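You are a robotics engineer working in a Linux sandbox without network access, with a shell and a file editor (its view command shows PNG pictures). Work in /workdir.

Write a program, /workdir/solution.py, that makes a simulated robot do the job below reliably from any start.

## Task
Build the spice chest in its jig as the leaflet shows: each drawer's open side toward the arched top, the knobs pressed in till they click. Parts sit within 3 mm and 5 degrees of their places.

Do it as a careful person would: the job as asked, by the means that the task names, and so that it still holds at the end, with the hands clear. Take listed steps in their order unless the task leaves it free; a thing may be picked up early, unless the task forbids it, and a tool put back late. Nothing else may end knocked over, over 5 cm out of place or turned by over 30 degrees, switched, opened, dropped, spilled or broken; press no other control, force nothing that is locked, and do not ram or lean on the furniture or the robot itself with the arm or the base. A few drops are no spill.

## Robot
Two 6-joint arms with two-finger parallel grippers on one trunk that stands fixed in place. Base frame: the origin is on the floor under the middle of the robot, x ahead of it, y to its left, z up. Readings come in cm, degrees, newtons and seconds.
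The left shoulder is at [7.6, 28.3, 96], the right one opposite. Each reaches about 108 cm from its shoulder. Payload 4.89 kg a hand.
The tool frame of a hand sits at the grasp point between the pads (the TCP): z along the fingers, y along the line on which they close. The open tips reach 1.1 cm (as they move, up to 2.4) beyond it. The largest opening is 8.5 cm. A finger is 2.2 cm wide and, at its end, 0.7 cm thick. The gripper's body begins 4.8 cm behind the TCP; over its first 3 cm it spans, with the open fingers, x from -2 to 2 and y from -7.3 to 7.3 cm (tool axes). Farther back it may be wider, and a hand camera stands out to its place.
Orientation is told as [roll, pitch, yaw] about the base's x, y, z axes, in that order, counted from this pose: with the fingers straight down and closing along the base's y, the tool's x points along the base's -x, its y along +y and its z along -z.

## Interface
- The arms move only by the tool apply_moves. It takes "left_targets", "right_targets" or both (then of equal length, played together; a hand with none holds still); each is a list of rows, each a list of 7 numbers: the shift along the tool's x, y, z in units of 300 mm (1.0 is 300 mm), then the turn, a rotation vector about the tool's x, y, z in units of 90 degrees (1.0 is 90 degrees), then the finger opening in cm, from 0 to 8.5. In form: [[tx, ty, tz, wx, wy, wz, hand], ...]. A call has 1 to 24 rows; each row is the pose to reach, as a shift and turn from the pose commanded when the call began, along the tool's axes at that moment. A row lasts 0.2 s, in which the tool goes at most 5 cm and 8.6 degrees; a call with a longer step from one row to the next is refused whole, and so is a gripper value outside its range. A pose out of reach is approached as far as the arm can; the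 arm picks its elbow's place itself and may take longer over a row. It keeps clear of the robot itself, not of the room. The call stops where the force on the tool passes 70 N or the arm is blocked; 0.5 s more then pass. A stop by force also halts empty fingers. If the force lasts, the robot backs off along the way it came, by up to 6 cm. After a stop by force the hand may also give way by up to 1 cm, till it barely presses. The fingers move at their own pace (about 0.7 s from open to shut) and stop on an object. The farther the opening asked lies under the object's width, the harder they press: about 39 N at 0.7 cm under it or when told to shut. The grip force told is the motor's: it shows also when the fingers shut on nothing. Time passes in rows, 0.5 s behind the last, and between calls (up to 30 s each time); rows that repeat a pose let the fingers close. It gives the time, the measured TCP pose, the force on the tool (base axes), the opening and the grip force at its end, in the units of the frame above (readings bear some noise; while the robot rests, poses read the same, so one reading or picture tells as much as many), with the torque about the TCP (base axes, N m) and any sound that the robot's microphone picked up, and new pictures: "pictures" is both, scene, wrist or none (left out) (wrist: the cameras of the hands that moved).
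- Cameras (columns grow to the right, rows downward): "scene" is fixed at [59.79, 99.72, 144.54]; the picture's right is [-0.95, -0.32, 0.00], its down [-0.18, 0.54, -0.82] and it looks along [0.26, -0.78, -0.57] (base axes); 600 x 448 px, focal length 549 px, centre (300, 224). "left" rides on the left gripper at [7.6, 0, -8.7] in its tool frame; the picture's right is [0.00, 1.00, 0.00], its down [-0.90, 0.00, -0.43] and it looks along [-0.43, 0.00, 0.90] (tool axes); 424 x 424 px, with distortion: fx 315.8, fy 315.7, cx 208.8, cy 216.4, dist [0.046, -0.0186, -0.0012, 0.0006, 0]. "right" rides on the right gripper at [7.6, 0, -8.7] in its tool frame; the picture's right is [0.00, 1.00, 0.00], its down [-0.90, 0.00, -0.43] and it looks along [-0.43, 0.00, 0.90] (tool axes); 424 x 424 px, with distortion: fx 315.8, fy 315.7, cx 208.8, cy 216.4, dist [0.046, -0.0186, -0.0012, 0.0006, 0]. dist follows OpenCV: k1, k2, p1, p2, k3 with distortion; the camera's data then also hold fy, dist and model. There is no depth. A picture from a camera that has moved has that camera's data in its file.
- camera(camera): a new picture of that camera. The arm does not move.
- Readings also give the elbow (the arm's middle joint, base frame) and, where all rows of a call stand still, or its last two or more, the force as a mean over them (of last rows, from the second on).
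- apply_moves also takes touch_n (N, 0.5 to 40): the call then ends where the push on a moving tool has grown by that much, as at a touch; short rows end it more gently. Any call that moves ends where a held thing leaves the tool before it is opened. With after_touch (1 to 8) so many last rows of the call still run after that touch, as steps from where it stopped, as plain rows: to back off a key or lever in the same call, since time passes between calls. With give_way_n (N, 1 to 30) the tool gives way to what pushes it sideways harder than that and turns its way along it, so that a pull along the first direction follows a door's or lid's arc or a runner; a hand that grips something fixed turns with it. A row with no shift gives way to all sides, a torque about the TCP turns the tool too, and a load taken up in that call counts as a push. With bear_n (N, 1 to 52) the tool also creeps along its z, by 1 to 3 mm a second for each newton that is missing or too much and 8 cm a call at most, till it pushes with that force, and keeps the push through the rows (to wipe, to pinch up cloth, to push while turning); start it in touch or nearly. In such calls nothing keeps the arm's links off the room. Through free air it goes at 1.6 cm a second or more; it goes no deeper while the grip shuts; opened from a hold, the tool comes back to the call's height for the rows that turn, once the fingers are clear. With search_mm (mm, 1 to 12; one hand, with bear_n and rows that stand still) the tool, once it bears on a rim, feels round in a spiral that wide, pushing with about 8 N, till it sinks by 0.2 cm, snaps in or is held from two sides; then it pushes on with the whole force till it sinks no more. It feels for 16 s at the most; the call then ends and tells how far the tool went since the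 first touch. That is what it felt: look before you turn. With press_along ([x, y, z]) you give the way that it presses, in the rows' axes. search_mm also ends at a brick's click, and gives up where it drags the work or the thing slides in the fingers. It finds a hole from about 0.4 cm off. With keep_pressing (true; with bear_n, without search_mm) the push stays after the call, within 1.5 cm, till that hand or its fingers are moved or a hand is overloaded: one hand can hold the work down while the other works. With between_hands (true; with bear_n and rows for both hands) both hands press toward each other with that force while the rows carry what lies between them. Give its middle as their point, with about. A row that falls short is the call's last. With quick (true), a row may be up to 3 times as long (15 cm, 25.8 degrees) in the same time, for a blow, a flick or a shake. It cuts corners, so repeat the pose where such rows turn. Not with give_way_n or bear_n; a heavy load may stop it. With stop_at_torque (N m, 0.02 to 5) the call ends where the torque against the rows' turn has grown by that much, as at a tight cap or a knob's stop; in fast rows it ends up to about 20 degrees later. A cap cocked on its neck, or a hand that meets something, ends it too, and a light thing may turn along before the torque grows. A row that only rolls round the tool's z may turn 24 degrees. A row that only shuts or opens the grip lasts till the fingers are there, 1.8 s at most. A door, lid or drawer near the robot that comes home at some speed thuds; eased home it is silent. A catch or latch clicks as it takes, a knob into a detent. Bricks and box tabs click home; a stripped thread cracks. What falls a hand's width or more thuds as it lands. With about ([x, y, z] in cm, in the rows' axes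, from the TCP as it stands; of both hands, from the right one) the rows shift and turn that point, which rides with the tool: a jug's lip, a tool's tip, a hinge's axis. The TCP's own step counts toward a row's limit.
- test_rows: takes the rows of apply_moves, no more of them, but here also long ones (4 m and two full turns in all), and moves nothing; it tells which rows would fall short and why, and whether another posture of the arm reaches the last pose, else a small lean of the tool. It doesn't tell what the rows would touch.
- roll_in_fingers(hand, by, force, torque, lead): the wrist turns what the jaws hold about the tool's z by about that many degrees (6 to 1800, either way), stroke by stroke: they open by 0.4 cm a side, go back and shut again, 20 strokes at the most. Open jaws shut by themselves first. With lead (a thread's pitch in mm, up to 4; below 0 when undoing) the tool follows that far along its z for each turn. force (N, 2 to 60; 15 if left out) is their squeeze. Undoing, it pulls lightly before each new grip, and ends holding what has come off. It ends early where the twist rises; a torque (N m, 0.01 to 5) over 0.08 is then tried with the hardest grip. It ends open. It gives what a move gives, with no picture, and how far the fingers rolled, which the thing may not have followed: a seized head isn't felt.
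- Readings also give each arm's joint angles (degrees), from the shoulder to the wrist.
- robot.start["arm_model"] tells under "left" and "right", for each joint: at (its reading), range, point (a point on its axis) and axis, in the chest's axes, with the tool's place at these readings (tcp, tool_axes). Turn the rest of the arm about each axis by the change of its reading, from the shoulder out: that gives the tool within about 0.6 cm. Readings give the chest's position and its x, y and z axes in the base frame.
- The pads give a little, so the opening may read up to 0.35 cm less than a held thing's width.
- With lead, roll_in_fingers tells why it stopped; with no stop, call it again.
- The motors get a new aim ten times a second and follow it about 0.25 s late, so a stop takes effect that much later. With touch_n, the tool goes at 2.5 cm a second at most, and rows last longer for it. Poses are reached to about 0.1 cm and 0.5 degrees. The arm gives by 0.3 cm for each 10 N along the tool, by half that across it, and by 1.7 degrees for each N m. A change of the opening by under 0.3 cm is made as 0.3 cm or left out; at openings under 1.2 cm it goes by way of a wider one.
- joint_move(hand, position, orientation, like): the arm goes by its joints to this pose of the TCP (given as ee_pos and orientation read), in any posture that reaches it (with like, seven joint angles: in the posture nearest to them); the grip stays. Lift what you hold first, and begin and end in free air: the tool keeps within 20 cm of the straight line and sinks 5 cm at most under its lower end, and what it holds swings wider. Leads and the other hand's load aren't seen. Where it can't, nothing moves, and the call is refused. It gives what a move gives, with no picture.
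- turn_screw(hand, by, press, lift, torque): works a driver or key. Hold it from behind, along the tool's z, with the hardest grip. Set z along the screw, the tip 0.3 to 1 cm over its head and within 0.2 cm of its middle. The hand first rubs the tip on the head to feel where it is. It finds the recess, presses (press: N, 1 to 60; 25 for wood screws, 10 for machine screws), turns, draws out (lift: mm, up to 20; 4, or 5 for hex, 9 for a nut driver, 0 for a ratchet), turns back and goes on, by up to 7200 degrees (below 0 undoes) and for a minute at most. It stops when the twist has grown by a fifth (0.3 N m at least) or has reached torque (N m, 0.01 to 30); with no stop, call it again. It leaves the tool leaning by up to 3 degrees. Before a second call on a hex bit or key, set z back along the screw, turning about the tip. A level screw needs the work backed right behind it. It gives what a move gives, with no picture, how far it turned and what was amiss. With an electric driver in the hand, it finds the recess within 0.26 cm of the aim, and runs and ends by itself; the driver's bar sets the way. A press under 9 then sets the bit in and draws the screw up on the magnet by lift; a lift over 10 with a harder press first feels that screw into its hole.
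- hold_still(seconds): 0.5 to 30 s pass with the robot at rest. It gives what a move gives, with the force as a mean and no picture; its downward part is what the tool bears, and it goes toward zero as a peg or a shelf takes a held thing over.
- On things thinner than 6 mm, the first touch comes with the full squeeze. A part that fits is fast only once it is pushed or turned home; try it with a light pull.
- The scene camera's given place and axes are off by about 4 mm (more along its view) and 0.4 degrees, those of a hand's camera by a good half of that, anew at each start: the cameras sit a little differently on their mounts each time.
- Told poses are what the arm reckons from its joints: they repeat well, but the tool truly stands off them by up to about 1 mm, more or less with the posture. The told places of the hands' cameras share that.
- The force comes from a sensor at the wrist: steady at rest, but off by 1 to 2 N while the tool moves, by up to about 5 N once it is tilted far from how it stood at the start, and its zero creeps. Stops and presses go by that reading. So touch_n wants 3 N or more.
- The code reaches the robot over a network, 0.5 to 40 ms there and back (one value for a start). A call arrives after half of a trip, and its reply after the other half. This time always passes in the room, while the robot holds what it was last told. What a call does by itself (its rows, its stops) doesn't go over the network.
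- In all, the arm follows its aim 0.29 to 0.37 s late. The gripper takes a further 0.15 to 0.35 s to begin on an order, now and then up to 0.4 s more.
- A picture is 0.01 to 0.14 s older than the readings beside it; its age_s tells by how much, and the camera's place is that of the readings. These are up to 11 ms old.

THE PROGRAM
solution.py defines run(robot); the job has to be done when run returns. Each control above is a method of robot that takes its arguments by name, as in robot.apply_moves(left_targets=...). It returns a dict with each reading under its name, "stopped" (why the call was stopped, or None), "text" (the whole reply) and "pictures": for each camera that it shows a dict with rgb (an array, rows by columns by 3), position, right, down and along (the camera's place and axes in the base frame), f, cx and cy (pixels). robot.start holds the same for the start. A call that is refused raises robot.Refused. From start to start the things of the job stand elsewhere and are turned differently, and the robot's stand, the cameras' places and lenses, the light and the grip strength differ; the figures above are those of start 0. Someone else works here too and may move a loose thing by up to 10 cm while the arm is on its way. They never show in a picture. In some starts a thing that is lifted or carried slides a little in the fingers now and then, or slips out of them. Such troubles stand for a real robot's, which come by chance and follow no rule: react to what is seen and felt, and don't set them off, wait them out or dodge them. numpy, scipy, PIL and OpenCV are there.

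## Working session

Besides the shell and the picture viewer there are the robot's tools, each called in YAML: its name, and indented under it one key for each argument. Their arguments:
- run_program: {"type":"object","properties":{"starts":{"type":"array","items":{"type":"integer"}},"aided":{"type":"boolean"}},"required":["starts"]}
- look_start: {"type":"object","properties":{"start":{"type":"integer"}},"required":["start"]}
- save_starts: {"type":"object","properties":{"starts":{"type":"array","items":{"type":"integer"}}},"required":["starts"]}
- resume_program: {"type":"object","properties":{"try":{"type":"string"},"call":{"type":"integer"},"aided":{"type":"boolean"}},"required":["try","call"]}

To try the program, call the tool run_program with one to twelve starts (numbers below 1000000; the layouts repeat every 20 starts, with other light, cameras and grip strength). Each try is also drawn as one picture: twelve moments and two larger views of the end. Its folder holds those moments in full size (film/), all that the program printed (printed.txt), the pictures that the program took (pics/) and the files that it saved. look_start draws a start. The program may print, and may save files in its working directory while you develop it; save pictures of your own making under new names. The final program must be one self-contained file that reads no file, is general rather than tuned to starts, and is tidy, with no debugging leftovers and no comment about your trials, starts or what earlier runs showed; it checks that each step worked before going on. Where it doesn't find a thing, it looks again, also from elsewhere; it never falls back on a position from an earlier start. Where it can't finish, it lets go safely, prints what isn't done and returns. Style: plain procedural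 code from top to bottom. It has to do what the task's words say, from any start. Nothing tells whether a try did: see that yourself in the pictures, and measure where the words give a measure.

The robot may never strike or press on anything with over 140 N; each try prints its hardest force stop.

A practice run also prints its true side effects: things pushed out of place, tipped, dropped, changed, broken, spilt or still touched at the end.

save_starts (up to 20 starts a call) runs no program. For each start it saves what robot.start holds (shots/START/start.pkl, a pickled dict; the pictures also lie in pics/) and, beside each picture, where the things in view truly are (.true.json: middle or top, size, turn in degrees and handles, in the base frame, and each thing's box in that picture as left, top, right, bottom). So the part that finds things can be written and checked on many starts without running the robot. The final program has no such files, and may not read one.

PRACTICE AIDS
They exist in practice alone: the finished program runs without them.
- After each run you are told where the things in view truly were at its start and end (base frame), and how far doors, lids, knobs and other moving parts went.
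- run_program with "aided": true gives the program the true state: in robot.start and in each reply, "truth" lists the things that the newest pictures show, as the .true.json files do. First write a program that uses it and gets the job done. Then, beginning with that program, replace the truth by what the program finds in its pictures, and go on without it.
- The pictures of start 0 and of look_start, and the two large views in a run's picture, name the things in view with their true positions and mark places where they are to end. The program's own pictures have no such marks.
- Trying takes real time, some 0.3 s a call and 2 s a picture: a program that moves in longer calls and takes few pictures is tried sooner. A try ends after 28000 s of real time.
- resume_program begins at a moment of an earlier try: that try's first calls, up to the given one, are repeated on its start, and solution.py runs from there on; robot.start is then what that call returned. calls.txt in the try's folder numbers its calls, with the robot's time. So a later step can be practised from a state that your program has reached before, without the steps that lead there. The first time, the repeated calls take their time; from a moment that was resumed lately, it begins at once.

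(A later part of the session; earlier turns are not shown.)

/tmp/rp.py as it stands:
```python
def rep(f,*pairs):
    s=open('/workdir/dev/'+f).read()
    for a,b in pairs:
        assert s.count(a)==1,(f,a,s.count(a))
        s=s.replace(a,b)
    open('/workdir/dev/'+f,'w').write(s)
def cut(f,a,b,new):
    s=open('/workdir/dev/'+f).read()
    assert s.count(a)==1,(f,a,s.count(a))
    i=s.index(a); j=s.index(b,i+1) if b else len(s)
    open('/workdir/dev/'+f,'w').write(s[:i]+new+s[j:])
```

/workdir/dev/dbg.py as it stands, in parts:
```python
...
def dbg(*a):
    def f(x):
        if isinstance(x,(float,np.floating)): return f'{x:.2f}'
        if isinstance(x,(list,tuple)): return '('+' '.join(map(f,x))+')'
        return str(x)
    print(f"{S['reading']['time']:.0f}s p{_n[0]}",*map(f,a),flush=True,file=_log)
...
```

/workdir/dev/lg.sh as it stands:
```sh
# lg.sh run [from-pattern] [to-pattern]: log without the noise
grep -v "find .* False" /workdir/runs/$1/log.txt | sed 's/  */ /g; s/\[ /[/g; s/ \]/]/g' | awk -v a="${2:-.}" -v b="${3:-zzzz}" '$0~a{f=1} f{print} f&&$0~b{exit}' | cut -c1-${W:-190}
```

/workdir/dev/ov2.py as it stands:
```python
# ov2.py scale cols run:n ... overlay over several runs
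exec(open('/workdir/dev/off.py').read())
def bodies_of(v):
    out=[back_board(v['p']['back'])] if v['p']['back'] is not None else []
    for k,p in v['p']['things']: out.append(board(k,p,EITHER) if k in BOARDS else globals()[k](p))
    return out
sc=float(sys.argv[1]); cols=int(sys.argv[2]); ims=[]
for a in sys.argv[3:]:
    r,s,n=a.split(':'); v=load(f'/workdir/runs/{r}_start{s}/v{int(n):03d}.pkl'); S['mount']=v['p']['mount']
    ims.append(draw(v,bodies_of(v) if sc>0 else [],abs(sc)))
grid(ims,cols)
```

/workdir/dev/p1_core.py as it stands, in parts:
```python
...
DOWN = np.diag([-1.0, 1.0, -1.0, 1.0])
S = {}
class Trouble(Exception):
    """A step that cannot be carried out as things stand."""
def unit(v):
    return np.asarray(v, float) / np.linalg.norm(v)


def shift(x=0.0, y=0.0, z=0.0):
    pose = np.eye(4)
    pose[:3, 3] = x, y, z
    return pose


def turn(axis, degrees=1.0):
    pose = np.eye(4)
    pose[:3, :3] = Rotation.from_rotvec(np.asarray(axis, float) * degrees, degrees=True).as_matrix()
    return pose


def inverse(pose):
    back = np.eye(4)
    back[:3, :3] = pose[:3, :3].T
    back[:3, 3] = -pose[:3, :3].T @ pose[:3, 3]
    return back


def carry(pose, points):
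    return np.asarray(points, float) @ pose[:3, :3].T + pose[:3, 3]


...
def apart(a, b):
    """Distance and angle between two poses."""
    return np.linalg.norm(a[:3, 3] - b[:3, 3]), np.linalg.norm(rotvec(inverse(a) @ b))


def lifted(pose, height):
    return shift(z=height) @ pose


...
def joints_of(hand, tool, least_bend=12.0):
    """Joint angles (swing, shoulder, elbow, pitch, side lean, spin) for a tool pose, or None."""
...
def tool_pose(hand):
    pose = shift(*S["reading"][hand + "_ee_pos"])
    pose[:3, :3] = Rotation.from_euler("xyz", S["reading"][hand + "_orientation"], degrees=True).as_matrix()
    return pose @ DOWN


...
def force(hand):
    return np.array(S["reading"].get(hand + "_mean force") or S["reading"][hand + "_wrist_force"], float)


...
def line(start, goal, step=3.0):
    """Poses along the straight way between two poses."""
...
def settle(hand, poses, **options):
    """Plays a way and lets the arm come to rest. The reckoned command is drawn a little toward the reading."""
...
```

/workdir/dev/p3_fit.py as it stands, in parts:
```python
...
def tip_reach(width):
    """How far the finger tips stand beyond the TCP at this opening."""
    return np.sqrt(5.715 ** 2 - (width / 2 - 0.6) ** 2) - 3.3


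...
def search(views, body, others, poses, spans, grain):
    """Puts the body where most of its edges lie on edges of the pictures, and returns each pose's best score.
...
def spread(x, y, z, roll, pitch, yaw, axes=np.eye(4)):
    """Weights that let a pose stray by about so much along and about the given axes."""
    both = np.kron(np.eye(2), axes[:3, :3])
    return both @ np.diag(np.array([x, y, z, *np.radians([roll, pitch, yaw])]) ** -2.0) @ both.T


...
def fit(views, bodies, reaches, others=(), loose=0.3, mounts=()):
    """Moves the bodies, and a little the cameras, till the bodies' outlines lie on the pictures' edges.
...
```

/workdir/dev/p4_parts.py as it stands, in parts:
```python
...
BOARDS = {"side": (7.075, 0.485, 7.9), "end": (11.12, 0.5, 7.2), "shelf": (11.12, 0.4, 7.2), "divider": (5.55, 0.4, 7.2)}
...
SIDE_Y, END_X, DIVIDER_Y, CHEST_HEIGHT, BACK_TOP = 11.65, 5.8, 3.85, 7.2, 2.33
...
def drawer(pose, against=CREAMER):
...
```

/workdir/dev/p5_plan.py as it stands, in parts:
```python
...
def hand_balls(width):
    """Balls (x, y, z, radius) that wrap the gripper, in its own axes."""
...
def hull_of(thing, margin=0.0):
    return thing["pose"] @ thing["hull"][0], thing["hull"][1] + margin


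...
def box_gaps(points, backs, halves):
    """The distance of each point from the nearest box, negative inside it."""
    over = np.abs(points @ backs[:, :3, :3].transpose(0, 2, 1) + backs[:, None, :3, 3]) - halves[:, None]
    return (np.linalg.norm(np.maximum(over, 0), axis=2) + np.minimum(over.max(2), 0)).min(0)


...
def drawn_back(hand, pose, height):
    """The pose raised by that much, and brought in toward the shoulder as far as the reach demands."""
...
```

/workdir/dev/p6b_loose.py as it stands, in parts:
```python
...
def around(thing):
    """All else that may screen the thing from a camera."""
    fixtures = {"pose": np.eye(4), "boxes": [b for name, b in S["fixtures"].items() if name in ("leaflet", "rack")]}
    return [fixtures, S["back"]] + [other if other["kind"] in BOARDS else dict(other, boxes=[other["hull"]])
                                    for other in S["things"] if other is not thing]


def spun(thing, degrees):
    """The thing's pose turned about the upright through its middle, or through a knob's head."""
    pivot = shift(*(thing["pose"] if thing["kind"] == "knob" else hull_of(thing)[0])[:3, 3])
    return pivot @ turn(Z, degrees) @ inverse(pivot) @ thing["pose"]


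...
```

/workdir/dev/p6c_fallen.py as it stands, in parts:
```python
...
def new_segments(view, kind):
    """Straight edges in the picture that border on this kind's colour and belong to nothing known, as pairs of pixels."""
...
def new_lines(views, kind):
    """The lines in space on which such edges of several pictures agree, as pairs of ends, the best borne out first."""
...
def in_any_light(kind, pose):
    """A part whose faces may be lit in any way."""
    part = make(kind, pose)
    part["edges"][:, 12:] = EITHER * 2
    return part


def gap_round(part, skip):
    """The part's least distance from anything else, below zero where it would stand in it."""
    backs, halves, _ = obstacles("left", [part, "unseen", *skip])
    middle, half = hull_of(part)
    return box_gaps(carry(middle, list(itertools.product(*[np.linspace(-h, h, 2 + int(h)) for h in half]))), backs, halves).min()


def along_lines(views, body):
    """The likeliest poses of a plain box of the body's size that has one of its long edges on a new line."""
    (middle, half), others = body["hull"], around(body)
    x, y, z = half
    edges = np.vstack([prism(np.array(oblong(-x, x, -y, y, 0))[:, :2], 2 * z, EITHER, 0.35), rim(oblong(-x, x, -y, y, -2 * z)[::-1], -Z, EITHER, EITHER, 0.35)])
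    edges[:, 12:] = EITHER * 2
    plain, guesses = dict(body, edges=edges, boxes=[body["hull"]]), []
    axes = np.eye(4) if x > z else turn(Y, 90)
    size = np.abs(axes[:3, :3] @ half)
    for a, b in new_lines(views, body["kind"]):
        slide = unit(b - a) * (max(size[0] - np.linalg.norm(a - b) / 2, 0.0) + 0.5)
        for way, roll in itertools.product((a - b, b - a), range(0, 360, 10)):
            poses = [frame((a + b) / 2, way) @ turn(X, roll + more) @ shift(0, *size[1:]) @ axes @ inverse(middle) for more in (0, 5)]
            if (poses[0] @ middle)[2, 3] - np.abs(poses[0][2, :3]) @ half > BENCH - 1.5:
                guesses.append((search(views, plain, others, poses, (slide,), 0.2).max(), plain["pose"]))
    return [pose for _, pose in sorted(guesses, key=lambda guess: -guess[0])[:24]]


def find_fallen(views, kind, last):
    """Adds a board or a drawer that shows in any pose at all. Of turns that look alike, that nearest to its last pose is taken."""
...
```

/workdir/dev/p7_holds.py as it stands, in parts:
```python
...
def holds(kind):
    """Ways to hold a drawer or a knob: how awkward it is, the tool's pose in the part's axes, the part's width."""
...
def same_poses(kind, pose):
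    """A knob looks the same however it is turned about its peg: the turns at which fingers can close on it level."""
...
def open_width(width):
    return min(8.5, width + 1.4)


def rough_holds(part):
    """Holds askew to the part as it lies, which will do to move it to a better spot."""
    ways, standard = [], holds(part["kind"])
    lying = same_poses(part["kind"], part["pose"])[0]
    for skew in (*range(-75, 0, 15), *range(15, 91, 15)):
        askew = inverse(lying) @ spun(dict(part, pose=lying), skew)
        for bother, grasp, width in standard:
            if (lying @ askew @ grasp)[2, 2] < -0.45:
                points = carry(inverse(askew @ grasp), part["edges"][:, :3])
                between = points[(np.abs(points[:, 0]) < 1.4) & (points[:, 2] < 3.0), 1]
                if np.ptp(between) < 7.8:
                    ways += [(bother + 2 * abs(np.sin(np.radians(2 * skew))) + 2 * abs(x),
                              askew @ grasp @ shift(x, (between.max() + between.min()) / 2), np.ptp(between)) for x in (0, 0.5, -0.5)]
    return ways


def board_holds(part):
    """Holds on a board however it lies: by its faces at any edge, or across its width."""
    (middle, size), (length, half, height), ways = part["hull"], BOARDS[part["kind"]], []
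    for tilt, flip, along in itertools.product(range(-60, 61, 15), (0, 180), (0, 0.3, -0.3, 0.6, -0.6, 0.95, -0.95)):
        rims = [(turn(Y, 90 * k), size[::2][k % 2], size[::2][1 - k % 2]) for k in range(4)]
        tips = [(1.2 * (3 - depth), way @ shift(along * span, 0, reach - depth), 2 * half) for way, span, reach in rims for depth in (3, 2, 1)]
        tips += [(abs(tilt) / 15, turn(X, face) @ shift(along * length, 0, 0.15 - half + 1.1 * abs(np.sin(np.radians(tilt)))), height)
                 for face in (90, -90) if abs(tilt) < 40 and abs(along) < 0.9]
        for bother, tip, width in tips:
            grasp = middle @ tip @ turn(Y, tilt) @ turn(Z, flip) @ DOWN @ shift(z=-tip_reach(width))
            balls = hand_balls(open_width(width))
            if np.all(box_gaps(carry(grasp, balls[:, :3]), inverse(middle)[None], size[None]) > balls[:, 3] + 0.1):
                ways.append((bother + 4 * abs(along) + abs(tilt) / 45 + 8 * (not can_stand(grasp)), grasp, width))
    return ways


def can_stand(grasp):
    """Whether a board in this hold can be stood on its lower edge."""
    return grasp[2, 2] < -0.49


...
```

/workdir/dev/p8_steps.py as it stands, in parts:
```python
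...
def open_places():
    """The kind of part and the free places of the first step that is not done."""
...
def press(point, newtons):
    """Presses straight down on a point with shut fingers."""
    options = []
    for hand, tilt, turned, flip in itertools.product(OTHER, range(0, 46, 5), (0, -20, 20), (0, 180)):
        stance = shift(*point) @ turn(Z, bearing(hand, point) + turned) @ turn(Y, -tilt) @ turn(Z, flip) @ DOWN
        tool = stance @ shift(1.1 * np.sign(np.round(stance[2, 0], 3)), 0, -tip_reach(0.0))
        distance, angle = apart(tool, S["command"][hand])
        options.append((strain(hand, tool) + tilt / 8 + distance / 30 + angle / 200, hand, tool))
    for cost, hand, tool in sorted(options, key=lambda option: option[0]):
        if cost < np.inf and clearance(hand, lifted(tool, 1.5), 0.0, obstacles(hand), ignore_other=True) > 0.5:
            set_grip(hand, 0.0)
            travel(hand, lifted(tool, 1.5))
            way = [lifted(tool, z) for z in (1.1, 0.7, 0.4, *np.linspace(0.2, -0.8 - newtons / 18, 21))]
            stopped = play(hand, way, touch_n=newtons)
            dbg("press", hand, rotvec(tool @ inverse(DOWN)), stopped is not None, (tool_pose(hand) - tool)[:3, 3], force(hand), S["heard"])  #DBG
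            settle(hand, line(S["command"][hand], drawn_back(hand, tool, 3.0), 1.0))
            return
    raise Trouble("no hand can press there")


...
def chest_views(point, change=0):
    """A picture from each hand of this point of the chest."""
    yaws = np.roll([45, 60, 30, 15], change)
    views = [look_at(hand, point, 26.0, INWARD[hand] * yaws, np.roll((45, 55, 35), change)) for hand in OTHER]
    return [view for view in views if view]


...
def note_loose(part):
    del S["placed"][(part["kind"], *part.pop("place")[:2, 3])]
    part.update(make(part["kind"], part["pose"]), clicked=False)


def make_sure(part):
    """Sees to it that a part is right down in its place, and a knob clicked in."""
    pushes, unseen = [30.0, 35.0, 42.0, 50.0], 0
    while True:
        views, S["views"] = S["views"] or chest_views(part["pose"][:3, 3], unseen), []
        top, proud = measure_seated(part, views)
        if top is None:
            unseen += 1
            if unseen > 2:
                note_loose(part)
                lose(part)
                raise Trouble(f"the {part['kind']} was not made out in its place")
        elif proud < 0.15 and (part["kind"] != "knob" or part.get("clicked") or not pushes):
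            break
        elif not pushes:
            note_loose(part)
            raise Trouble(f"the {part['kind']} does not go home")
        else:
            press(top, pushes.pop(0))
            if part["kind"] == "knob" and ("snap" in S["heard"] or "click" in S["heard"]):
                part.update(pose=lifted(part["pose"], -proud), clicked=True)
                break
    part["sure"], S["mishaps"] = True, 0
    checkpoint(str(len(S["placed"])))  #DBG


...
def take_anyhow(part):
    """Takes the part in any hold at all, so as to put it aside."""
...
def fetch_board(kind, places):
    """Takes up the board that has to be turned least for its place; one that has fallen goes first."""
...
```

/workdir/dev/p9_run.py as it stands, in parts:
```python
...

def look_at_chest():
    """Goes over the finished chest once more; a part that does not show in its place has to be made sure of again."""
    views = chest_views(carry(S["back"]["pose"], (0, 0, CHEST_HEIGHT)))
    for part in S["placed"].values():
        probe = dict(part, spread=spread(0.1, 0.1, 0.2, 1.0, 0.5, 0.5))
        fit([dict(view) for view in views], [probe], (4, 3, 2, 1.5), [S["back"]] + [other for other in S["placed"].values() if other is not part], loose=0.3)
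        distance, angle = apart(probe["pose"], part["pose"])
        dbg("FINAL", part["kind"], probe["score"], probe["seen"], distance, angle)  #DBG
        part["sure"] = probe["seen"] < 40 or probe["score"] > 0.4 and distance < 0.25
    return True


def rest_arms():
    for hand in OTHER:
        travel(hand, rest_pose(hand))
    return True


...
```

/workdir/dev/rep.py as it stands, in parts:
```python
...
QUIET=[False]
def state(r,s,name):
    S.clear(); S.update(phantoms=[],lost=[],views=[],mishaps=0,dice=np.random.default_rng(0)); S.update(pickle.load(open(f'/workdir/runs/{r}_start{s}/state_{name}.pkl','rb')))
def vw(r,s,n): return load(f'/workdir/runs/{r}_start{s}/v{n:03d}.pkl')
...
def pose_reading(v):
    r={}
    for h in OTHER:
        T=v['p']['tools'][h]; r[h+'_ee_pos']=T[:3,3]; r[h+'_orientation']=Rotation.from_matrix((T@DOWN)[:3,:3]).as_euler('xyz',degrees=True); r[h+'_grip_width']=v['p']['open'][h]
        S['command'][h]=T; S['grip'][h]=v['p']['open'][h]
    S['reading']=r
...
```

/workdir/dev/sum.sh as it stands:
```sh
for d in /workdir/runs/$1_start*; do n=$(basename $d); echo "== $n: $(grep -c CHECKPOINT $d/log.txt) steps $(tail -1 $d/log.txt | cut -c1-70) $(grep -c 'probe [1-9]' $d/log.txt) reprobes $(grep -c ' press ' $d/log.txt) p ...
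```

```bash
cd /workdir/dev; python3 - <<'E'
import glob,re
tot={};
for f in sorted(glob.glob('/workdir/runs/0[23]*/log.txt')):
    L=open(f).read().split('\n'); name=f.split('/')[3]; grip=None; n=0
    for i,l in enumerate(L):
        w=l.split()
        if len(w)<3: continue
        if w[2]=='gripped': grip=int(w[0][:-1]); n+=1
        if w[2]=='before': kind=w[4]; tot[kind]=tot.get(kind,0)+1
        if (w[2]=='EVENT' and 'left the tool' in l) or (w[2]=='TROUBLE' and ('not rightly' in l or 'turned in' in l)):
            m=re.search(r'row (\d+)',l); pos=re.findall(r'\[[^\]]*\]',l)
            print(name,kind,int(w[0][:-1])-grip,'s after grip; prev:',L[i-1].split()[2],w[2],w[3],m.group(1) if m else ' '.join(w[4:9]),pos[-1] if pos else '')
print(tot)
E
```

```text
022_start43 side 4 s after grip; prev: gripped EVENT None 8 [82.37 30.01 87.35]
022_start44 knob 7 s after grip; prev: lifted EVENT thud 13 [ 80.68 -10.41  91.03]
023_start48 drawer 5 s after grip; prev: gripped EVENT thud 12 [104.24 -18.67  92.15]
024_start44 knob 5 s after grip; prev: lifted EVENT None 7 [ 89.92 -24.11  84.29]
025_start62 side 15 s after grip; prev: lifted EVENT thud 20 [85.13 12.5  92.01]
029_start68 side 9 s after grip; prev: lifted EVENT None 14 [85.09 22.65 88.5 ]
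030_start91 drawer 39 s after grip; prev: held TROUBLE the drawer has turned in the 
030_start92 knob 8 s after grip; prev: lifted EVENT thud 15 [86.53 -9.76 90.14]
030_start95 divider 4 s after grip; prev: gripped EVENT None 10 [72.83 35.94 90.65]
031_start81 shelf 3 s after grip; prev: gripped EVENT None 7 [95.33 40.17 85.98]
031_start85 shelf 4 s after grip; prev: gripped EVENT None 10 [88.95 44.84 89.53]
031_start88 side 16 s after grip; prev: lifted EVENT None 19 [84.9  -0.69 86.81]
031_start88 divider 2 s after grip; prev: gripped EVENT None 5 [73.3  28.34 78.35]
031_start88 drawer 12 s after grip; prev: lifted EVENT thud 8 [95.39 -5.28 93.  ]
031_start89 side 4 s after grip; prev: gripped EVENT None 9 [77.29 41.32 89.19]
031_start89 drawer 8 s after grip; prev: lifted EVENT thud, 9 [72.6  -0.76 94.3 ]
031_start93 drawer 4 s after grip; prev: gripped EVENT None 11 [104.68 -31.61  88.3 ]
031_start93 drawer 5 s after grip; prev: gripped EVENT None 12 [101.66 -40.47  90.65]
{'side': 108, 'end': 102, 'shelf': 39, 'divider': 80, 'drawer': 258, 'knob': 251}
```

```bash
cd /workdir/dev; sh sum.sh 031 14 | grep -v "a part slipped" | cut -c1-110 | awk '{k=$3$4$5$6$7; if(k!=p)print; p=k}'
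```

```text
== 031_start80: 6 steps 369s p53 GAVE UP the shelf cannot be taken as it lies 0 reprobes 0 presses 0 rough 0 v
306s p50 DROPPED shelf None [85.23 15.93 93.37]
328s p53 seek shelf True 3
328s p53 TROUBLE the shelf cannot be taken as it lies
== 031_start81: 27 steps 1756s p229 DONE 1 reprobes 6 presses 3 rough 0 via
257s p41 DROPPED end None [79.28 5.94 93.84]
278s p44 seek end True 3
341s p46 TROUBLE the end is not where it was
381s p49 seek end True 3
575s p64 EVENT None 
594s p67 seek shelf True 3
854s p106 DROPPED drawer None [83.13 2.48 94.28]
872s p109 seek drawer True 3
1345s p180 DROPPED knob thud [87.93 -35.76 95.62]
== 031_start82: 24 steps 3140s p321 GAVE UP 42.0 is not a number from 0.5 to 40 4 reprobes 36 presses 1 rough 
308s p39 probe 3 None [-2.51 0.33 6.] -0.23 [0.08 -0.02 0.35] [0.03 -0.71 0.19]
316s p41 probe 4 None [-0.25 0.45 0.73] 0.08 [-0.05 -0.02 0.01] [0.12 -0.16 0.15]
541s p80 DROPPED divider None [76.93 37.7 91.05]
564s p83 seek divider True 3
936s p130 DROPPED drawer thud [93.5 -24.75 93.95]
956s p133 seek drawer True 3
1445s p202 DROPPED knob None [101.17 -45.25 83.84]
1467s p205 seek knob True 3
1788s p237 TROUBLE 42.0 is not a number from 0.5 to 40
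== 031_start84: 31 steps 2511s p293 DONE 0 reprobes 6 presses 2 rough 5 via
346s p59 DROPPED divider None [82.09 9.74 93.43]
371s p62 seek divider True 3
837s p127 DROPPED drawer None [83.98 10.71 94.32]
1085s p143 seek drawer True 6
1102s p145 TROUBLE the drawer was not made out where it lay
1143s p149 seek drawer True 4
1218s p161 TROUBLE the drawer was not made out where it lay
1435s p178 seek drawer True 6
1450s p180 TROUBLE the drawer was not made out where it lay
1485s p184 seek drawer True 4
1510s p186 TROUBLE the drawer was not made out where it lay
== 031_start85: 27 steps 1754s p237 DONE 0 reprobes 6 presses 3 rough 3 via
239s p41 DROPPED end None [85.18 43.6 91.5]
260s p44 seek end True 3
348s p54 EVENT None 
371s p57 seek shelf True 3
701s p107 DROPPED drawer thud [92.74 -18.28 94.2]
717s p110 seek drawer True 3
1214s p175 DROPPED knob thud [85.23 -17.18 87.97]
1235s p178 seek knob True 3
== 031_start86: 5 steps 314s p46 GAVE UP the end cannot be taken as it lies 1 reprobes 0 presses 0 rough 0 via
256s p43 DROPPED end thud [85.94 30.9 93.91]
278s p46 seek end True 3
278s p46 TROUBLE the end cannot be taken as it lies
== 031_start87: 3 steps 281s p27 GAVE UP the side cannot be taken as it lies 0 reprobes 0 presses 0 rough 0 vi
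122s p18 DROPPED side thud [85.19 17.57 88.2]
224s p24 TROUBLE the side board is not to be seen
253s p27 seek side True 3
253s p27 TROUBLE the side cannot be taken as it lies
== 031_start88: 19 steps 1457s p183 GAVE UP the drawer cannot be taken as it lies 1 reprobes 0 presses 2 rough
158s p25 EVENT None 
184s p28 seek side True 3
439s p69 DROPPED divider thud [79.51 26.6 93.49]
457s p72 seek divider True 3
484s p73 EVENT None 
502s p76 seek divider True 3
687s p92 DROPPED drawer thud [80.58 -5.27 94.21]
844s p102 seek drawer True 6
1049s p134 EVENT thud 
== 031_start89: 21 steps 3607s p396 GAVE UP no drawer is to be seen 1 reprobes 0 presses 0 rough 25 via
149s p25 EVENT None 
174s p28 seek side True 3
258s p36 DROPPED end thud [90.81 33.62 93.87]
284s p39 seek end True 3
751s p118 EVENT thud, thud 
753s p118 EVENT thud None [72.61 -0.76 94.31] 0.00
771s p121 seek drawer True 3
870s p133 DROPPED drawer None [90.41 -21.15 84.75]
891s p136 seek drawer True 3
1075s p148 TROUBLE the drawer is not where it was
== 031_start93: 24 steps 4092s p439 GAVE UP no drawer is to be seen 1 reprobes 0 presses 0 rough 3 via
398s p70 DROPPED divider None [82.85 23.06 92.51]
420s p73 seek divider True 3
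568s p94 TROUBLE the drawer is not where it was
588s p97 seek drawer True 3
687s p109 DROPPED drawer None [82.14 -1.99 94.64]
690s p109 EVENT thud None [82.14 -2. 94.64] 0.00
936s p125 seek drawer True 6
1060s p147 TROUBLE the drawer was not made out where it lay
1171s p153 seek drawer True 6
1216s p155 EVENT None 
1237s p158 seek drawer True 3
```

```bash
cd /workdir/dev; for s in 80 86 87; do grep "fallen" /workdir/runs/031_start$s/log.txt | sed 's/  */ /g'; done; python3 ov2.py 0.9 3 031:80:51 031:86:44 031:87:25 031:80:53 031:86:46 031:87:27
```

```text
328s p53 fallen shelf 0.85 765.00 [83.66 18.76 80.84] [-1. -0.02 -0.01] -88.78
278s p46 fallen end 0.87 835.00 [82.84 41.01 76.82] [-1. 0.08 -0.01] -94.55
253s p27 fallen side 0.93 855.00 [86.33 22.32 76.08] [ 0.41 0.88 -0.23] 156.38
```

View /tmp/a.png

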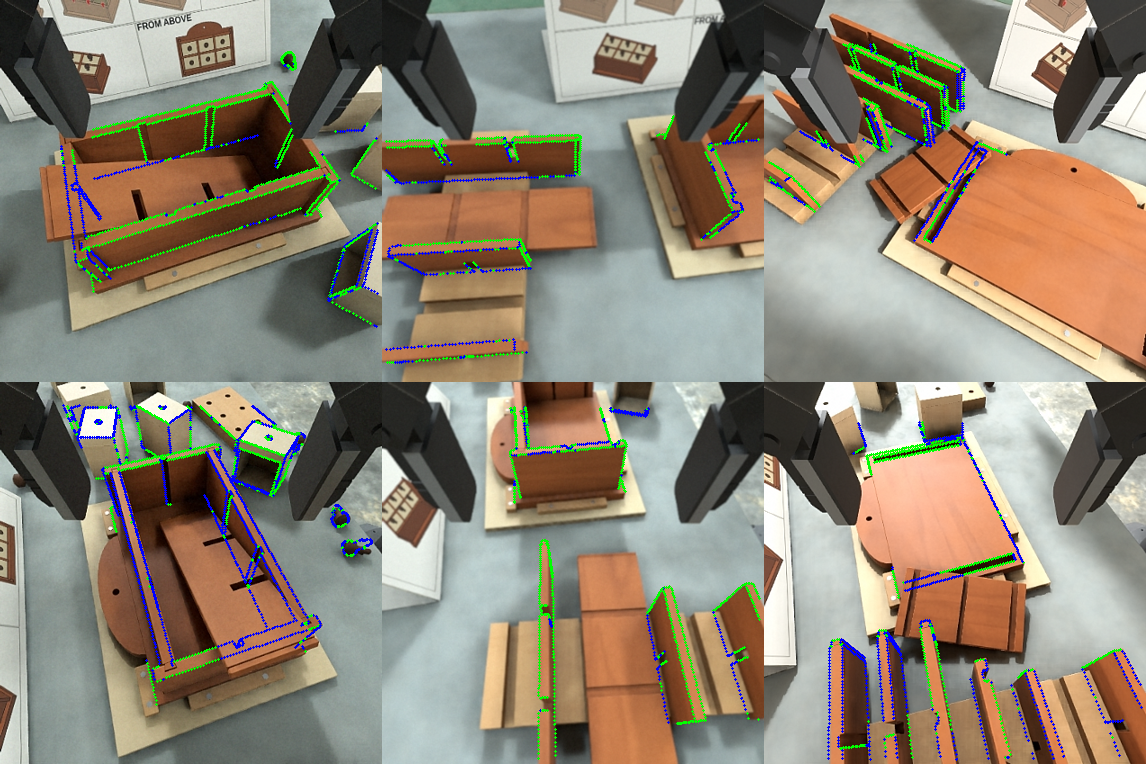

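```bash
cd /workdir/dev; cat > /tmp/e4.py <<'E'
exec(open('/tmp/rp.py').read())
cut('p7_holds.py','def rough_holds(part):','def can_stand','''def rough_holds(part):
    """Holds askew to the part as it lies, or only on its near end, which will do to move it to a better spot."""
    ways, standard = [], holds(part["kind"])
    lying = same_poses(part["kind"], part["pose"])[0]
    moves = [(0, 0), (0.5, 0), (-0.5, 0)] + [(x, z) for x in (0, 1.5, -1.5) for z in (1.5, 3.0, 4.0)] * (part["kind"] == "drawer")
    for skew in range(-75, 91, 15):
        askew = inverse(lying) @ spun(dict(part, pose=lying), skew)
        for bother, grasp, width in standard:
            for x, z in moves if (lying @ askew @ grasp)[2, 2] < -0.45 else ():
                tool = askew @ grasp @ shift(x, 0, -z)
                points = carry(inverse(tool), part["edges"][:, :3])
                between = points[(np.abs(points[:, 0]) < 1.4) & (points[:, 2] < 3.0), 1]
                pinched = points[(np.abs(points[:, 0]) < 1.0) & (points[:, 2] < tip_reach(width) - 0.4), 1]
                if len(pinched) and np.ptp(between) < 7.8 and (not z or np.ptp(pinched) > np.ptp(between) - 0.5):
                    ways.append((bother + 2 * abs(np.sin(np.radians(2 * skew))) + 2 * abs(x) + 2 * z,
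                                 tool @ shift(0, (between.max() + between.min()) / 2), np.ptp(between)))
    return ways


def board_holds(part):
    """Holds on a board however it lies: by its faces at any edge, or across its width."""
    (middle, size), (length, half, height), ways = part["hull"], BOARDS[part["kind"]], []
    for tilt, flip, along in itertools.product(range(-60, 61, 15), (0, 180), (0, 0.3, -0.3, 0.6, -0.6, 0.8, -0.8, 0.95, -0.95)):
        rims = [(turn(Y, 90 * k), size[::2][k % 2], size[::2][1 - k % 2]) for k in range(4)]
        tips = [(1.2 * (3 - depth), way @ shift(along * span, 0, reach - depth), 2 * half) for way, span, reach in rims for depth in (3, 2, 1)]
        tips += [(abs(tilt) / 15 + 6 * abs(above), turn(X, face) @ shift(along * length, 0, above - half + 1.1 * abs(np.sin(np.radians(tilt)))), height)
                 for face in (90, -90) for above in (-0.3, 0.15, 0.45) if abs(tilt) < 50]
        for bother, tip, width in tips:
            grasp = middle @ tip @ turn(Y, tilt) @ turn(Z, flip) @ DOWN @ shift(z=-tip_reach(width))
            balls = hand_balls(open_width(width))
            if np.all(box_gaps(carry(grasp, balls[:, :3]), inverse(middle)[None], size[None]) > balls[:, 3] + 0.1):
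                ways.append((bother + 4 * abs(along) + abs(tilt) / 45 + 8 * (not can_stand(grasp)), grasp, width))
    return ways


''')
rep('p8_steps.py',('[30.0, 35.0, 42.0, 50.0]','[28.0, 34.0, 40.0, 40.0]'))
E
python3 /tmp/e4.py; cat > /tmp/t19.py <<'E'
exec(open('/workdir/dev/rep.py').read())
import re,os
def take(hand,part,grasp,width,place=None,*a):
    T=part['pose']@grasp; print('   take',hand,'direct' if place is not None else 'aside','stand' if can_stand(grasp) else 'OVER',grasp[:3,3].round(1),'w',round(width,1),'tilt',round(np.degrees(np.arccos(-T[2,2]))),'elbow',joints_of(hand,T,0)[2].round())
def send_on(h): pass
for a in sys.argv[1:]:
    r,s,n,k=a.split(':'); state(r,s,'lost'+k); QUIET[0]=True; n=int(n)
    vs=[vw(r,s,n-k) for k in (2,1,0)]; part=S['lost'][0]; kind=part['kind']; t0=time.time(); pose_reading(vs[-1])
    find_fallen(vs,kind,part['pose']); f=S['things'][-1]; print(s,kind,round(f['score'],2),hull_of(f)[0][:3,3].round(1),f'{time.time()-t0:.0f}s'); t0=time.time()
    try: fetch_board(kind,open_places()[1])
    except Trouble as t: print('   ',t)
    print(f'   {time.time()-t0:.0f}s')
state('031','88','11'); d=drawer(shift(114.3,-20.3,81.2)@turn(Z,13)); S['things']=[t for t in S['things'] if 'place' in t]+[d]; t0=time.time()
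for x,yaw in ((114.3,13),(112.3,13),(112.3,50),(112.3,90),(110.3,50)):
    d['pose']=shift(x,-20.3,81.2)@turn(Z,yaw); print(x,yaw)
    try: take_anyhow(d)
    except Trouble as t: print('   ',t)
print(f'   {time.time()-t0:.0f}s')
E
python3 /tmp/t19.py 031:80:53:1 031:86:46:1 031:87:27:1; W=140 sh lg.sh 031_start82 "FINAL" zzz | grep -v "FINAL [kd]" | head -14
```

```text
80 shelf 0.86 [83.7 18.8 80.8] 15s
   take left aside OVER [-10.6   1.3  -3.6] w 7.2 tilt 21 elbow 60.0
   1s
86 end 0.89 [82.8 41.  76.8] 18s
   take left aside OVER [11.   1.7 -3.6] w 7.2 tilt 15 elbow 71.0
   1s
87 side 0.94 [ 90.1 -46.5  74.8] 13s
   take left direct stand [ 0.   0.  -1.5] w 1.0 tilt 0 elbow 58.0
   0s
114.3 13
   take right aside stand [-3.7  0.   0.6] w 4.8 tilt 60 elbow 20.0
112.3 13
   take right aside stand [-1.8  0.  -0.1] w 4.8 tilt 53 elbow 18.0
112.3 50
   take right aside stand [-2.7  0.8 -1.3] w 6.1 tilt 53 elbow 22.0
112.3 90
   take right aside stand [-0.3  1.8 -0.1] w 7.5 tilt 53 elbow 18.0
110.3 50
   take right aside stand [-0.5  0.3 -1. ] w 7.6 tilt 53 elbow 23.0
   3s
1712s p231 FINAL side 0.85 213.00 0.04 0.62
1712s p231 FINAL side 0.85 203.00 0.03 0.39
1712s p231 FINAL end 0.97 185.00 0.04 0.11
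1712s p231 FINAL end 0.77 572.00 0.29 0.35
1712s p231 FINAL shelf 0.48 178.00 0.05 0.21
1732s p233 PLACED end [-5.8 0.] 0.89 551.00 [0.05 -0.22 0.34] [0.53 -0.1 -0.11]
1742s p233 press right [0. 0. 45.13] True [0.08 0. -0.4] [-0.4 -1.3 2.8] snap
1757s p235 PLACED end [-5.8 0.] 0.76 557.00 [0.04 -0.15 0.33] [0.04 -0.05 -0.]
1768s p235 press right [0. 0. 45.11] True [0.03 0.01 -0.36] [-0.2 -0.3 3.7] snap
1783s p237 PLACED end [-5.8 0.] 0.66 551.00 [0.05 -0.13 0.32] [-0.12 -0.11 0.03]
1788s p237 TROUBLE 42.0 is not a number from 0.5 to 40 None
1805s p239 PLACED end [-5.8 0.] 0.76 550.00 [0.07 -0.19 0.32] [0.4 0.14 -0.08]
1816s p239 press right [0. 0. 35.14] True [0.06 0.03 -0.38] [-0.2 -0.5 2.3] snap
1843s p241 PLACED end [-5.8 0.] 0.80 549.00 [0.08 -0.2 0.32] [0.52 0.09 -0.02]
```

```bash
cd /workdir/dev; cat > /tmp/t20.py <<'E'
exec(open('/workdir/dev/rep.py').read())
r,s='031','87'
for ns in ((19,20,21),(19,20,21,22),(21,22,23,24),(25,26,27)):
    state(r,s,'lost1'); vs=[vw(r,s,n) for n in ns]; part=S['lost'][0]; pose_reading(vs[-1]); body=in_any_light('side',part['pose'])
    print(ns,[len(new_segments(v,'side')) for v in vs])
    true=shift(86.33,22.32,76.08); true[:3,2]=unit([0.41,0.88,-0.23]); true[:3,0]=unit([np.cos(np.radians(156.4)),np.sin(np.radians(156.4)),0]); true[:3,1]=np.cross(true[:3,2],true[:3,0]); true[:3,:3]=Rotation.from_matrix(true[:3,:3]).as_matrix(); true=true@inverse(body['hull'][0])
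    b=dict(body,pose=true,spread=spread(1,1,1,8,8,8)); fit([dict(v) for v in vs],[b],(4,3,2,1.5),around(body),loose=.2); print('  true',round(b['score'],2),b['seen'],round(gap_round(b,('rack','back')),2))
    print('  ',[tuple(((a+b)/2).round().astype(int).tolist()) for a,b in new_lines(vs,'side')])
    print('  ',[round(apart(p@body['hull'][0],true@body['hull'][0])[0]) for p in along_lines(vs,body)])
E
python3 /tmp/t20.py; python3 ov2.py 0.7 4 031:87:19 031:87:20 031:87:21 031:87:22
```

```text
(19, 20, 21) [99, 85, 62]
  true 0.9 794.0 0.06
   [(91, 20, 77), (87, 22, 77), (92, 20, 77), (81, 25, 76), (81, 25, 76), (81, 25, 75), (87, 22, 75), (91, 20, 78), (106, 13, 78), (80, 25, 76)]
   [4, 4, 4, 4, 4, 4, 4, 4, 4, 4, 4, 4, 4, 4, 4, 4, 5, 4, 5, 5, 5, 4, 5, 4]
(19, 20, 21, 22) [99, 85, 62, 67]
  true 0.91 1165.0 0.06
   [(81, 25, 76), (87, 22, 77), (92, 20, 77), (86, 23, 76), (81, 25, 76), (91, 20, 77), (80, 26, 75), (82, 25, 75)]
   [4, 4, 4, 5, 4, 5, 5, 4, 4, 4, 4, 4, 5, 5, 5, 4, 4, 4, 4, 5, 5, 5, 4, 4]
(21, 22, 23, 24) [62, 67, 48, 77]
  true 0.52 1209.0 0.12
   [(77, 7, 76), (81, 25, 76), (81, 25, 76), (86, 22, 76), (80, 25, 76), (87, 22, 77), (91, 20, 77), (86, 22, 76)]
   [4, 4, 4, 4, 5, 4, 5, 5, 5, 5, 5, 4, 4, 3, 4, 4, 5, 5, 4, 5, 4, 3, 5, 3]
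(25, 26, 27) [99, 64, 69]
  true 0.89 769.0 0.07
   [(81, 25, 76), (86, 23, 76), (92, 20, 77), (92, 20, 77), (81, 25, 76), (91, 20, 77), (87, 22, 76), (92, 20, 75), (80, 26, 76), (86, 22, 75)]
   [4, 4, 4, 5, 4, 4, 4, 4, 4, 4, 4, 4, 4, 5, 5, 4, 4, 4, 5, 4, 4, 5, 4, 4]
```

View /tmp/a.png

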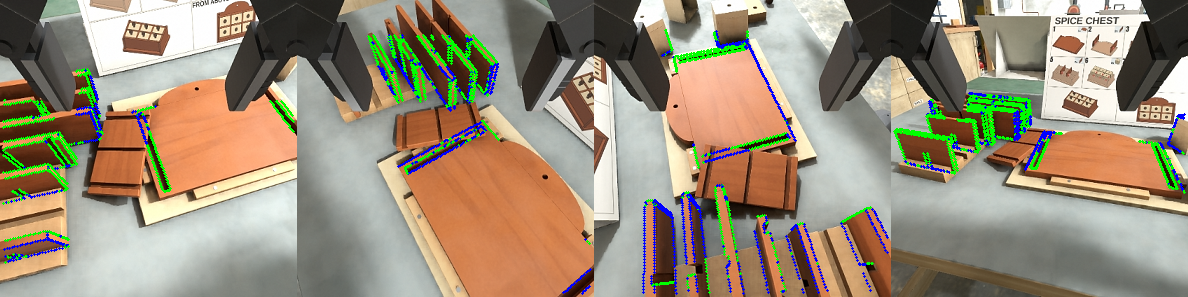

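```bash
cd /workdir/dev; cat > /tmp/e5.py <<'E'
exec(open('/tmp/rp.py').read())
rep('p6c_fallen.py',('''that has one of its long edges on a new line''','''that has one of its longer edges on a new line'''),
('''    axes = np.eye(4) if x > z else turn(Y, 90)
    size = np.abs(axes[:3, :3] @ half)
    for a, b in new_lines(views, body["kind"]):
        slide = unit(b - a) * (max(size[0] - np.linalg.norm(a - b) / 2, 0.0) + 0.5)
        for way, roll in itertools.product((a - b, b - a), range(0, 360, 10)):
''','''    for (a, b), axes in itertools.product(new_lines(views, body["kind"]), (np.eye(4), turn(Y, 90))):
        size = np.abs(axes[:3, :3] @ half)
        spare = size[0] - np.linalg.norm(a - b) / 2
        slide = unit(b - a) * (max(spare, 0.0) + 0.5)
        for way, roll in itertools.product((a - b, b - a), range(0, 360, 10)) if spare > -1.5 else ():
'''))
rep('p8_steps.py',
('''    """Presses straight down on a point with shut fingers."""''','''    """Presses straight down on a point with shut fingers. Returns how much lower it is felt to lie after that."""'''),
('''            settle(hand, line(S["command"][hand], drawn_back(hand, tool, 3.0), 1.0))
            return
''','''            sunk = (tool - tool_pose(hand))[2, 3] - 0.03 * force(hand)[2]
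            settle(hand, line(S["command"][hand], drawn_back(hand, tool, 3.0), 1.0))
            return sunk
'''))
cut('p8_steps.py','''        elif proud < 0.15 and (part["kind"] != "knob" or part.get("clicked")''','''    part["sure"], S["mishaps"] = True, 0''','''        elif proud < 0.15 and (part["kind"] != "knob" or part.get("clicked")) or proud < 0.25 and not pushes:
            break
        elif not pushes:
            note_loose(part)
            raise Trouble(f"the {part['kind']} does not go home")
        else:
            sunk = press(top, pushes.pop(0))
            dbg("sunk", sunk, proud)  #DBG
            part["clicked"] = "snap" in S["heard"] or "click" in S["heard"]
            if part["clicked"] if part["kind"] == "knob" else proud - sunk < 0.1 and len(pushes) < 3:
                part["pose"] = lifted(part["pose"], -proud)
                break
''')
cut('p9_run.py','def look_at_chest():','def rest_arms():','''def look_at_chest():
    """Goes over the finished chest once more; a drawer or a knob that does not show in its place is made sure of again."""
    views, chest = chest_views(carry(S["back"]["pose"], (0, 0, CHEST_HEIGHT))), list(S["placed"].values())
    fit(views, [S["back"], *chest], (4, 3, 2, 1.5), loose=0.8)
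    for part in chest:
        dbg("FINAL", part["kind"], part["score"], part["seen"])  #DBG
        part["sure"] = part["kind"] in BOARDS or part["seen"] < 40 or part["score"] > 0.4
    return True


''')
rep('p8_steps.py',('''            press(top, pushes.pop(0))''','') ) if False else None
E
python3 /tmp/e5.py; python3 /tmp/t19.py 031:87:21:1 031:87:27:1 031:80:53:1 031:86:46:1| head -12; grep -h " press " /workdir/runs/03*/log.txt | sed 's/  */ /g' | shuf -n 8 --random-source=/workdir/dev/jy.pkl | cut -c1-110;  W=150 sh lg.sh 031_start84 "DROPPED drawer" zzz | grep  "find drawer\|fallen\|TROUBLE\|plan\|seek\|gone" | head -24
```

```text
87 side 0.94 [86.3 22.3 76.1] 16s
    the side cannot be taken as it lies
   1s
87 side 0.93 [86.3 22.3 76.1] 17s
    the side cannot be taken as it lies
   1s
80 shelf 0.86 [83.7 18.8 80.8] 16s
   take left aside OVER [-10.6   1.3  -3.6] w 7.2 tilt 21 elbow 60.0
   1s
86 end 0.87 [82.8 41.  76.8] 20s
   take left aside OVER [11.   1.7 -3.6] w 7.2 tilt 15 elbow 71.0
   1s
1148s p187 press right [0. 0. 6.43] True [ 0.08 0.01 -0.15] [-1.4 0.6 2.4] snap
1088s p174 press right [0. 0. 6.45] True [ 0.05 0.04 -0.14] [ 0.5 -0.2 4. ] snap
875s p150 press left [ 0. 0. -5.34] True [ 0.07 -0.01 -0.13] [-0.7 -0.1 4. ] snap
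1153s p170 press left [ 0. 0. -47.] True [ 0.07 -0.04 -0.16] [-1.3 1.2 2.9] snap
1353s p201 press left [ 0. 0. -46.98] True [ 0.03 -0.1 -0.18] [-1.7 0. 2.4] snap
1854s p241 press right [ 0. 0. 35.14] True [ 0.11 -0.02 -0.38] [ 0.3 -0.8 2.8] snap
1088s p184 press right [ 0. 0. 23.27] True [ 0.02 -0. -0.12] [-1. 0. 2.1] snap
2798s p299 press right [ 0. 0. 35.09] True [ 0.08 -0.05 -0.43] [-0.2 0.3 3.9] snap
837s p127 TROUBLE a part slipped out of the fingers None
893s p131 gone drawer [107.33 -33.13 81.23] 0.34 187.00
1003s p137 gone knob [81.66 -42.54 76.5] 0.31 162.00
1003s p137 find drawer True 0.99 385.00 2 [107.38 -33.11 81.21] -118.95 1.00
1085s p143 find drawer True 0.62 103.00 1 [76.85 17.55 82.03] 90.07 1.00
1085s p143 seek drawer True 6
1102s p145 TROUBLE the drawer was not made out where it lay None
1143s p149 gone knob [66.53 -33.32 75.08] 0.56 77.00
1143s p149 gone knob [86.61 -46.18 75.01] 0.00 93.00
1143s p149 find drawer True 0.62 105.00 1 [86.56 -37.03 76.4] 176.97 -0.00
1143s p149 seek drawer True 4
1163s p150 find drawer True 1.00 221.00 1 [107.36 -33.07 81.23] -118.85 1.00
1163s p150 plan drawer right [107.36 -33.07 81.23] tilt 45.21 45.00 camera up -0.71 6.80 via None [2.85 7.7]
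1218s p161 TROUBLE the drawer was not made out where it lay None
1239s p164 gone knob [66.59 -33.01 74.95] 0.36 171.00
1420s p177 find drawer True 0.62 103.00 1 [76.83 17.55 82.03] 89.86 1.00
1420s p177 find drawer True 0.62 103.00 1 [76.83 17.55 82.03] 89.86 1.00
1435s p178 find drawer True 0.59 153.00 1 [76.79 1.08 83.53] 89.65 1.00
1435s p178 seek drawer True 6
1450s p180 TROUBLE the drawer was not made out where it lay None
1485s p184 fallen drawer 0.63 673.00 [81.02 2.67 85.91] [-0.47 0.88 0.] 28.08
1485s p184 seek drawer True 4
1510s p186 TROUBLE the drawer was not made out where it lay None
1576s p191 fallen drawer 0.65 677.00 [81. 2.65 85.9] [-0.47 0.88 0.] 28.14
```

```bash
cd /workdir/dev; W=150 sh lg.sh 031_start84 "p191 fallen" zzz | grep  "find drawer\|fallen\|TROUBLE\|plan\|seek\|gone dr" | head -14; python3 ov2.py 0.7 4 031:84:128 031:84:129 031:84:130 031:84:131 031:84:185 031:84:186 031:84:192 031:84:193
```

```text
1576s p191 fallen drawer 0.65 677.00 [81. 2.65 85.9] [-0.47 0.88 0.] 28.14
1576s p191 seek drawer True 5
1613s p193 TROUBLE the drawer was not made out where it lay None
1628s p196 fallen drawer 0.65 342.00 [80.96 2.75 85.88] [0.47 -0.88 -0.] -152.00
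1628s p196 seek drawer True 3
1661s p198 TROUBLE the drawer was not made out where it lay None
1679s p201 fallen drawer 0.82 702.00 [81.12 2.91 85.87] [-0.88 -0.47 0.01] -61.97
1679s p201 seek drawer True 3
1699s p202 plan drawer left [77.93 1.25 85.84] tilt 29.59 60.00 camera up 0.87 6.80 via [66.95 26.95 81.19] [-2.85 7.7]
1740s p204 find drawer True 0.91 186.00 1 [66.94 26.89 81.24] -59.65 1.00
1740s p204 plan drawer left [66.94 26.89 81.24] tilt 0.33 0.00 camera up 0.00 6.80 via None [-2.85 7.7]
1793s p215 plan knob right [78.86 -15.36 75.12] tilt 35.48 37.50 camera up 0.61 2.00 via None [-2.85 -7.7]
1814s p216 TROUBLE a part slipped out of the fingers None
1844s p219 seek knob True 3
```

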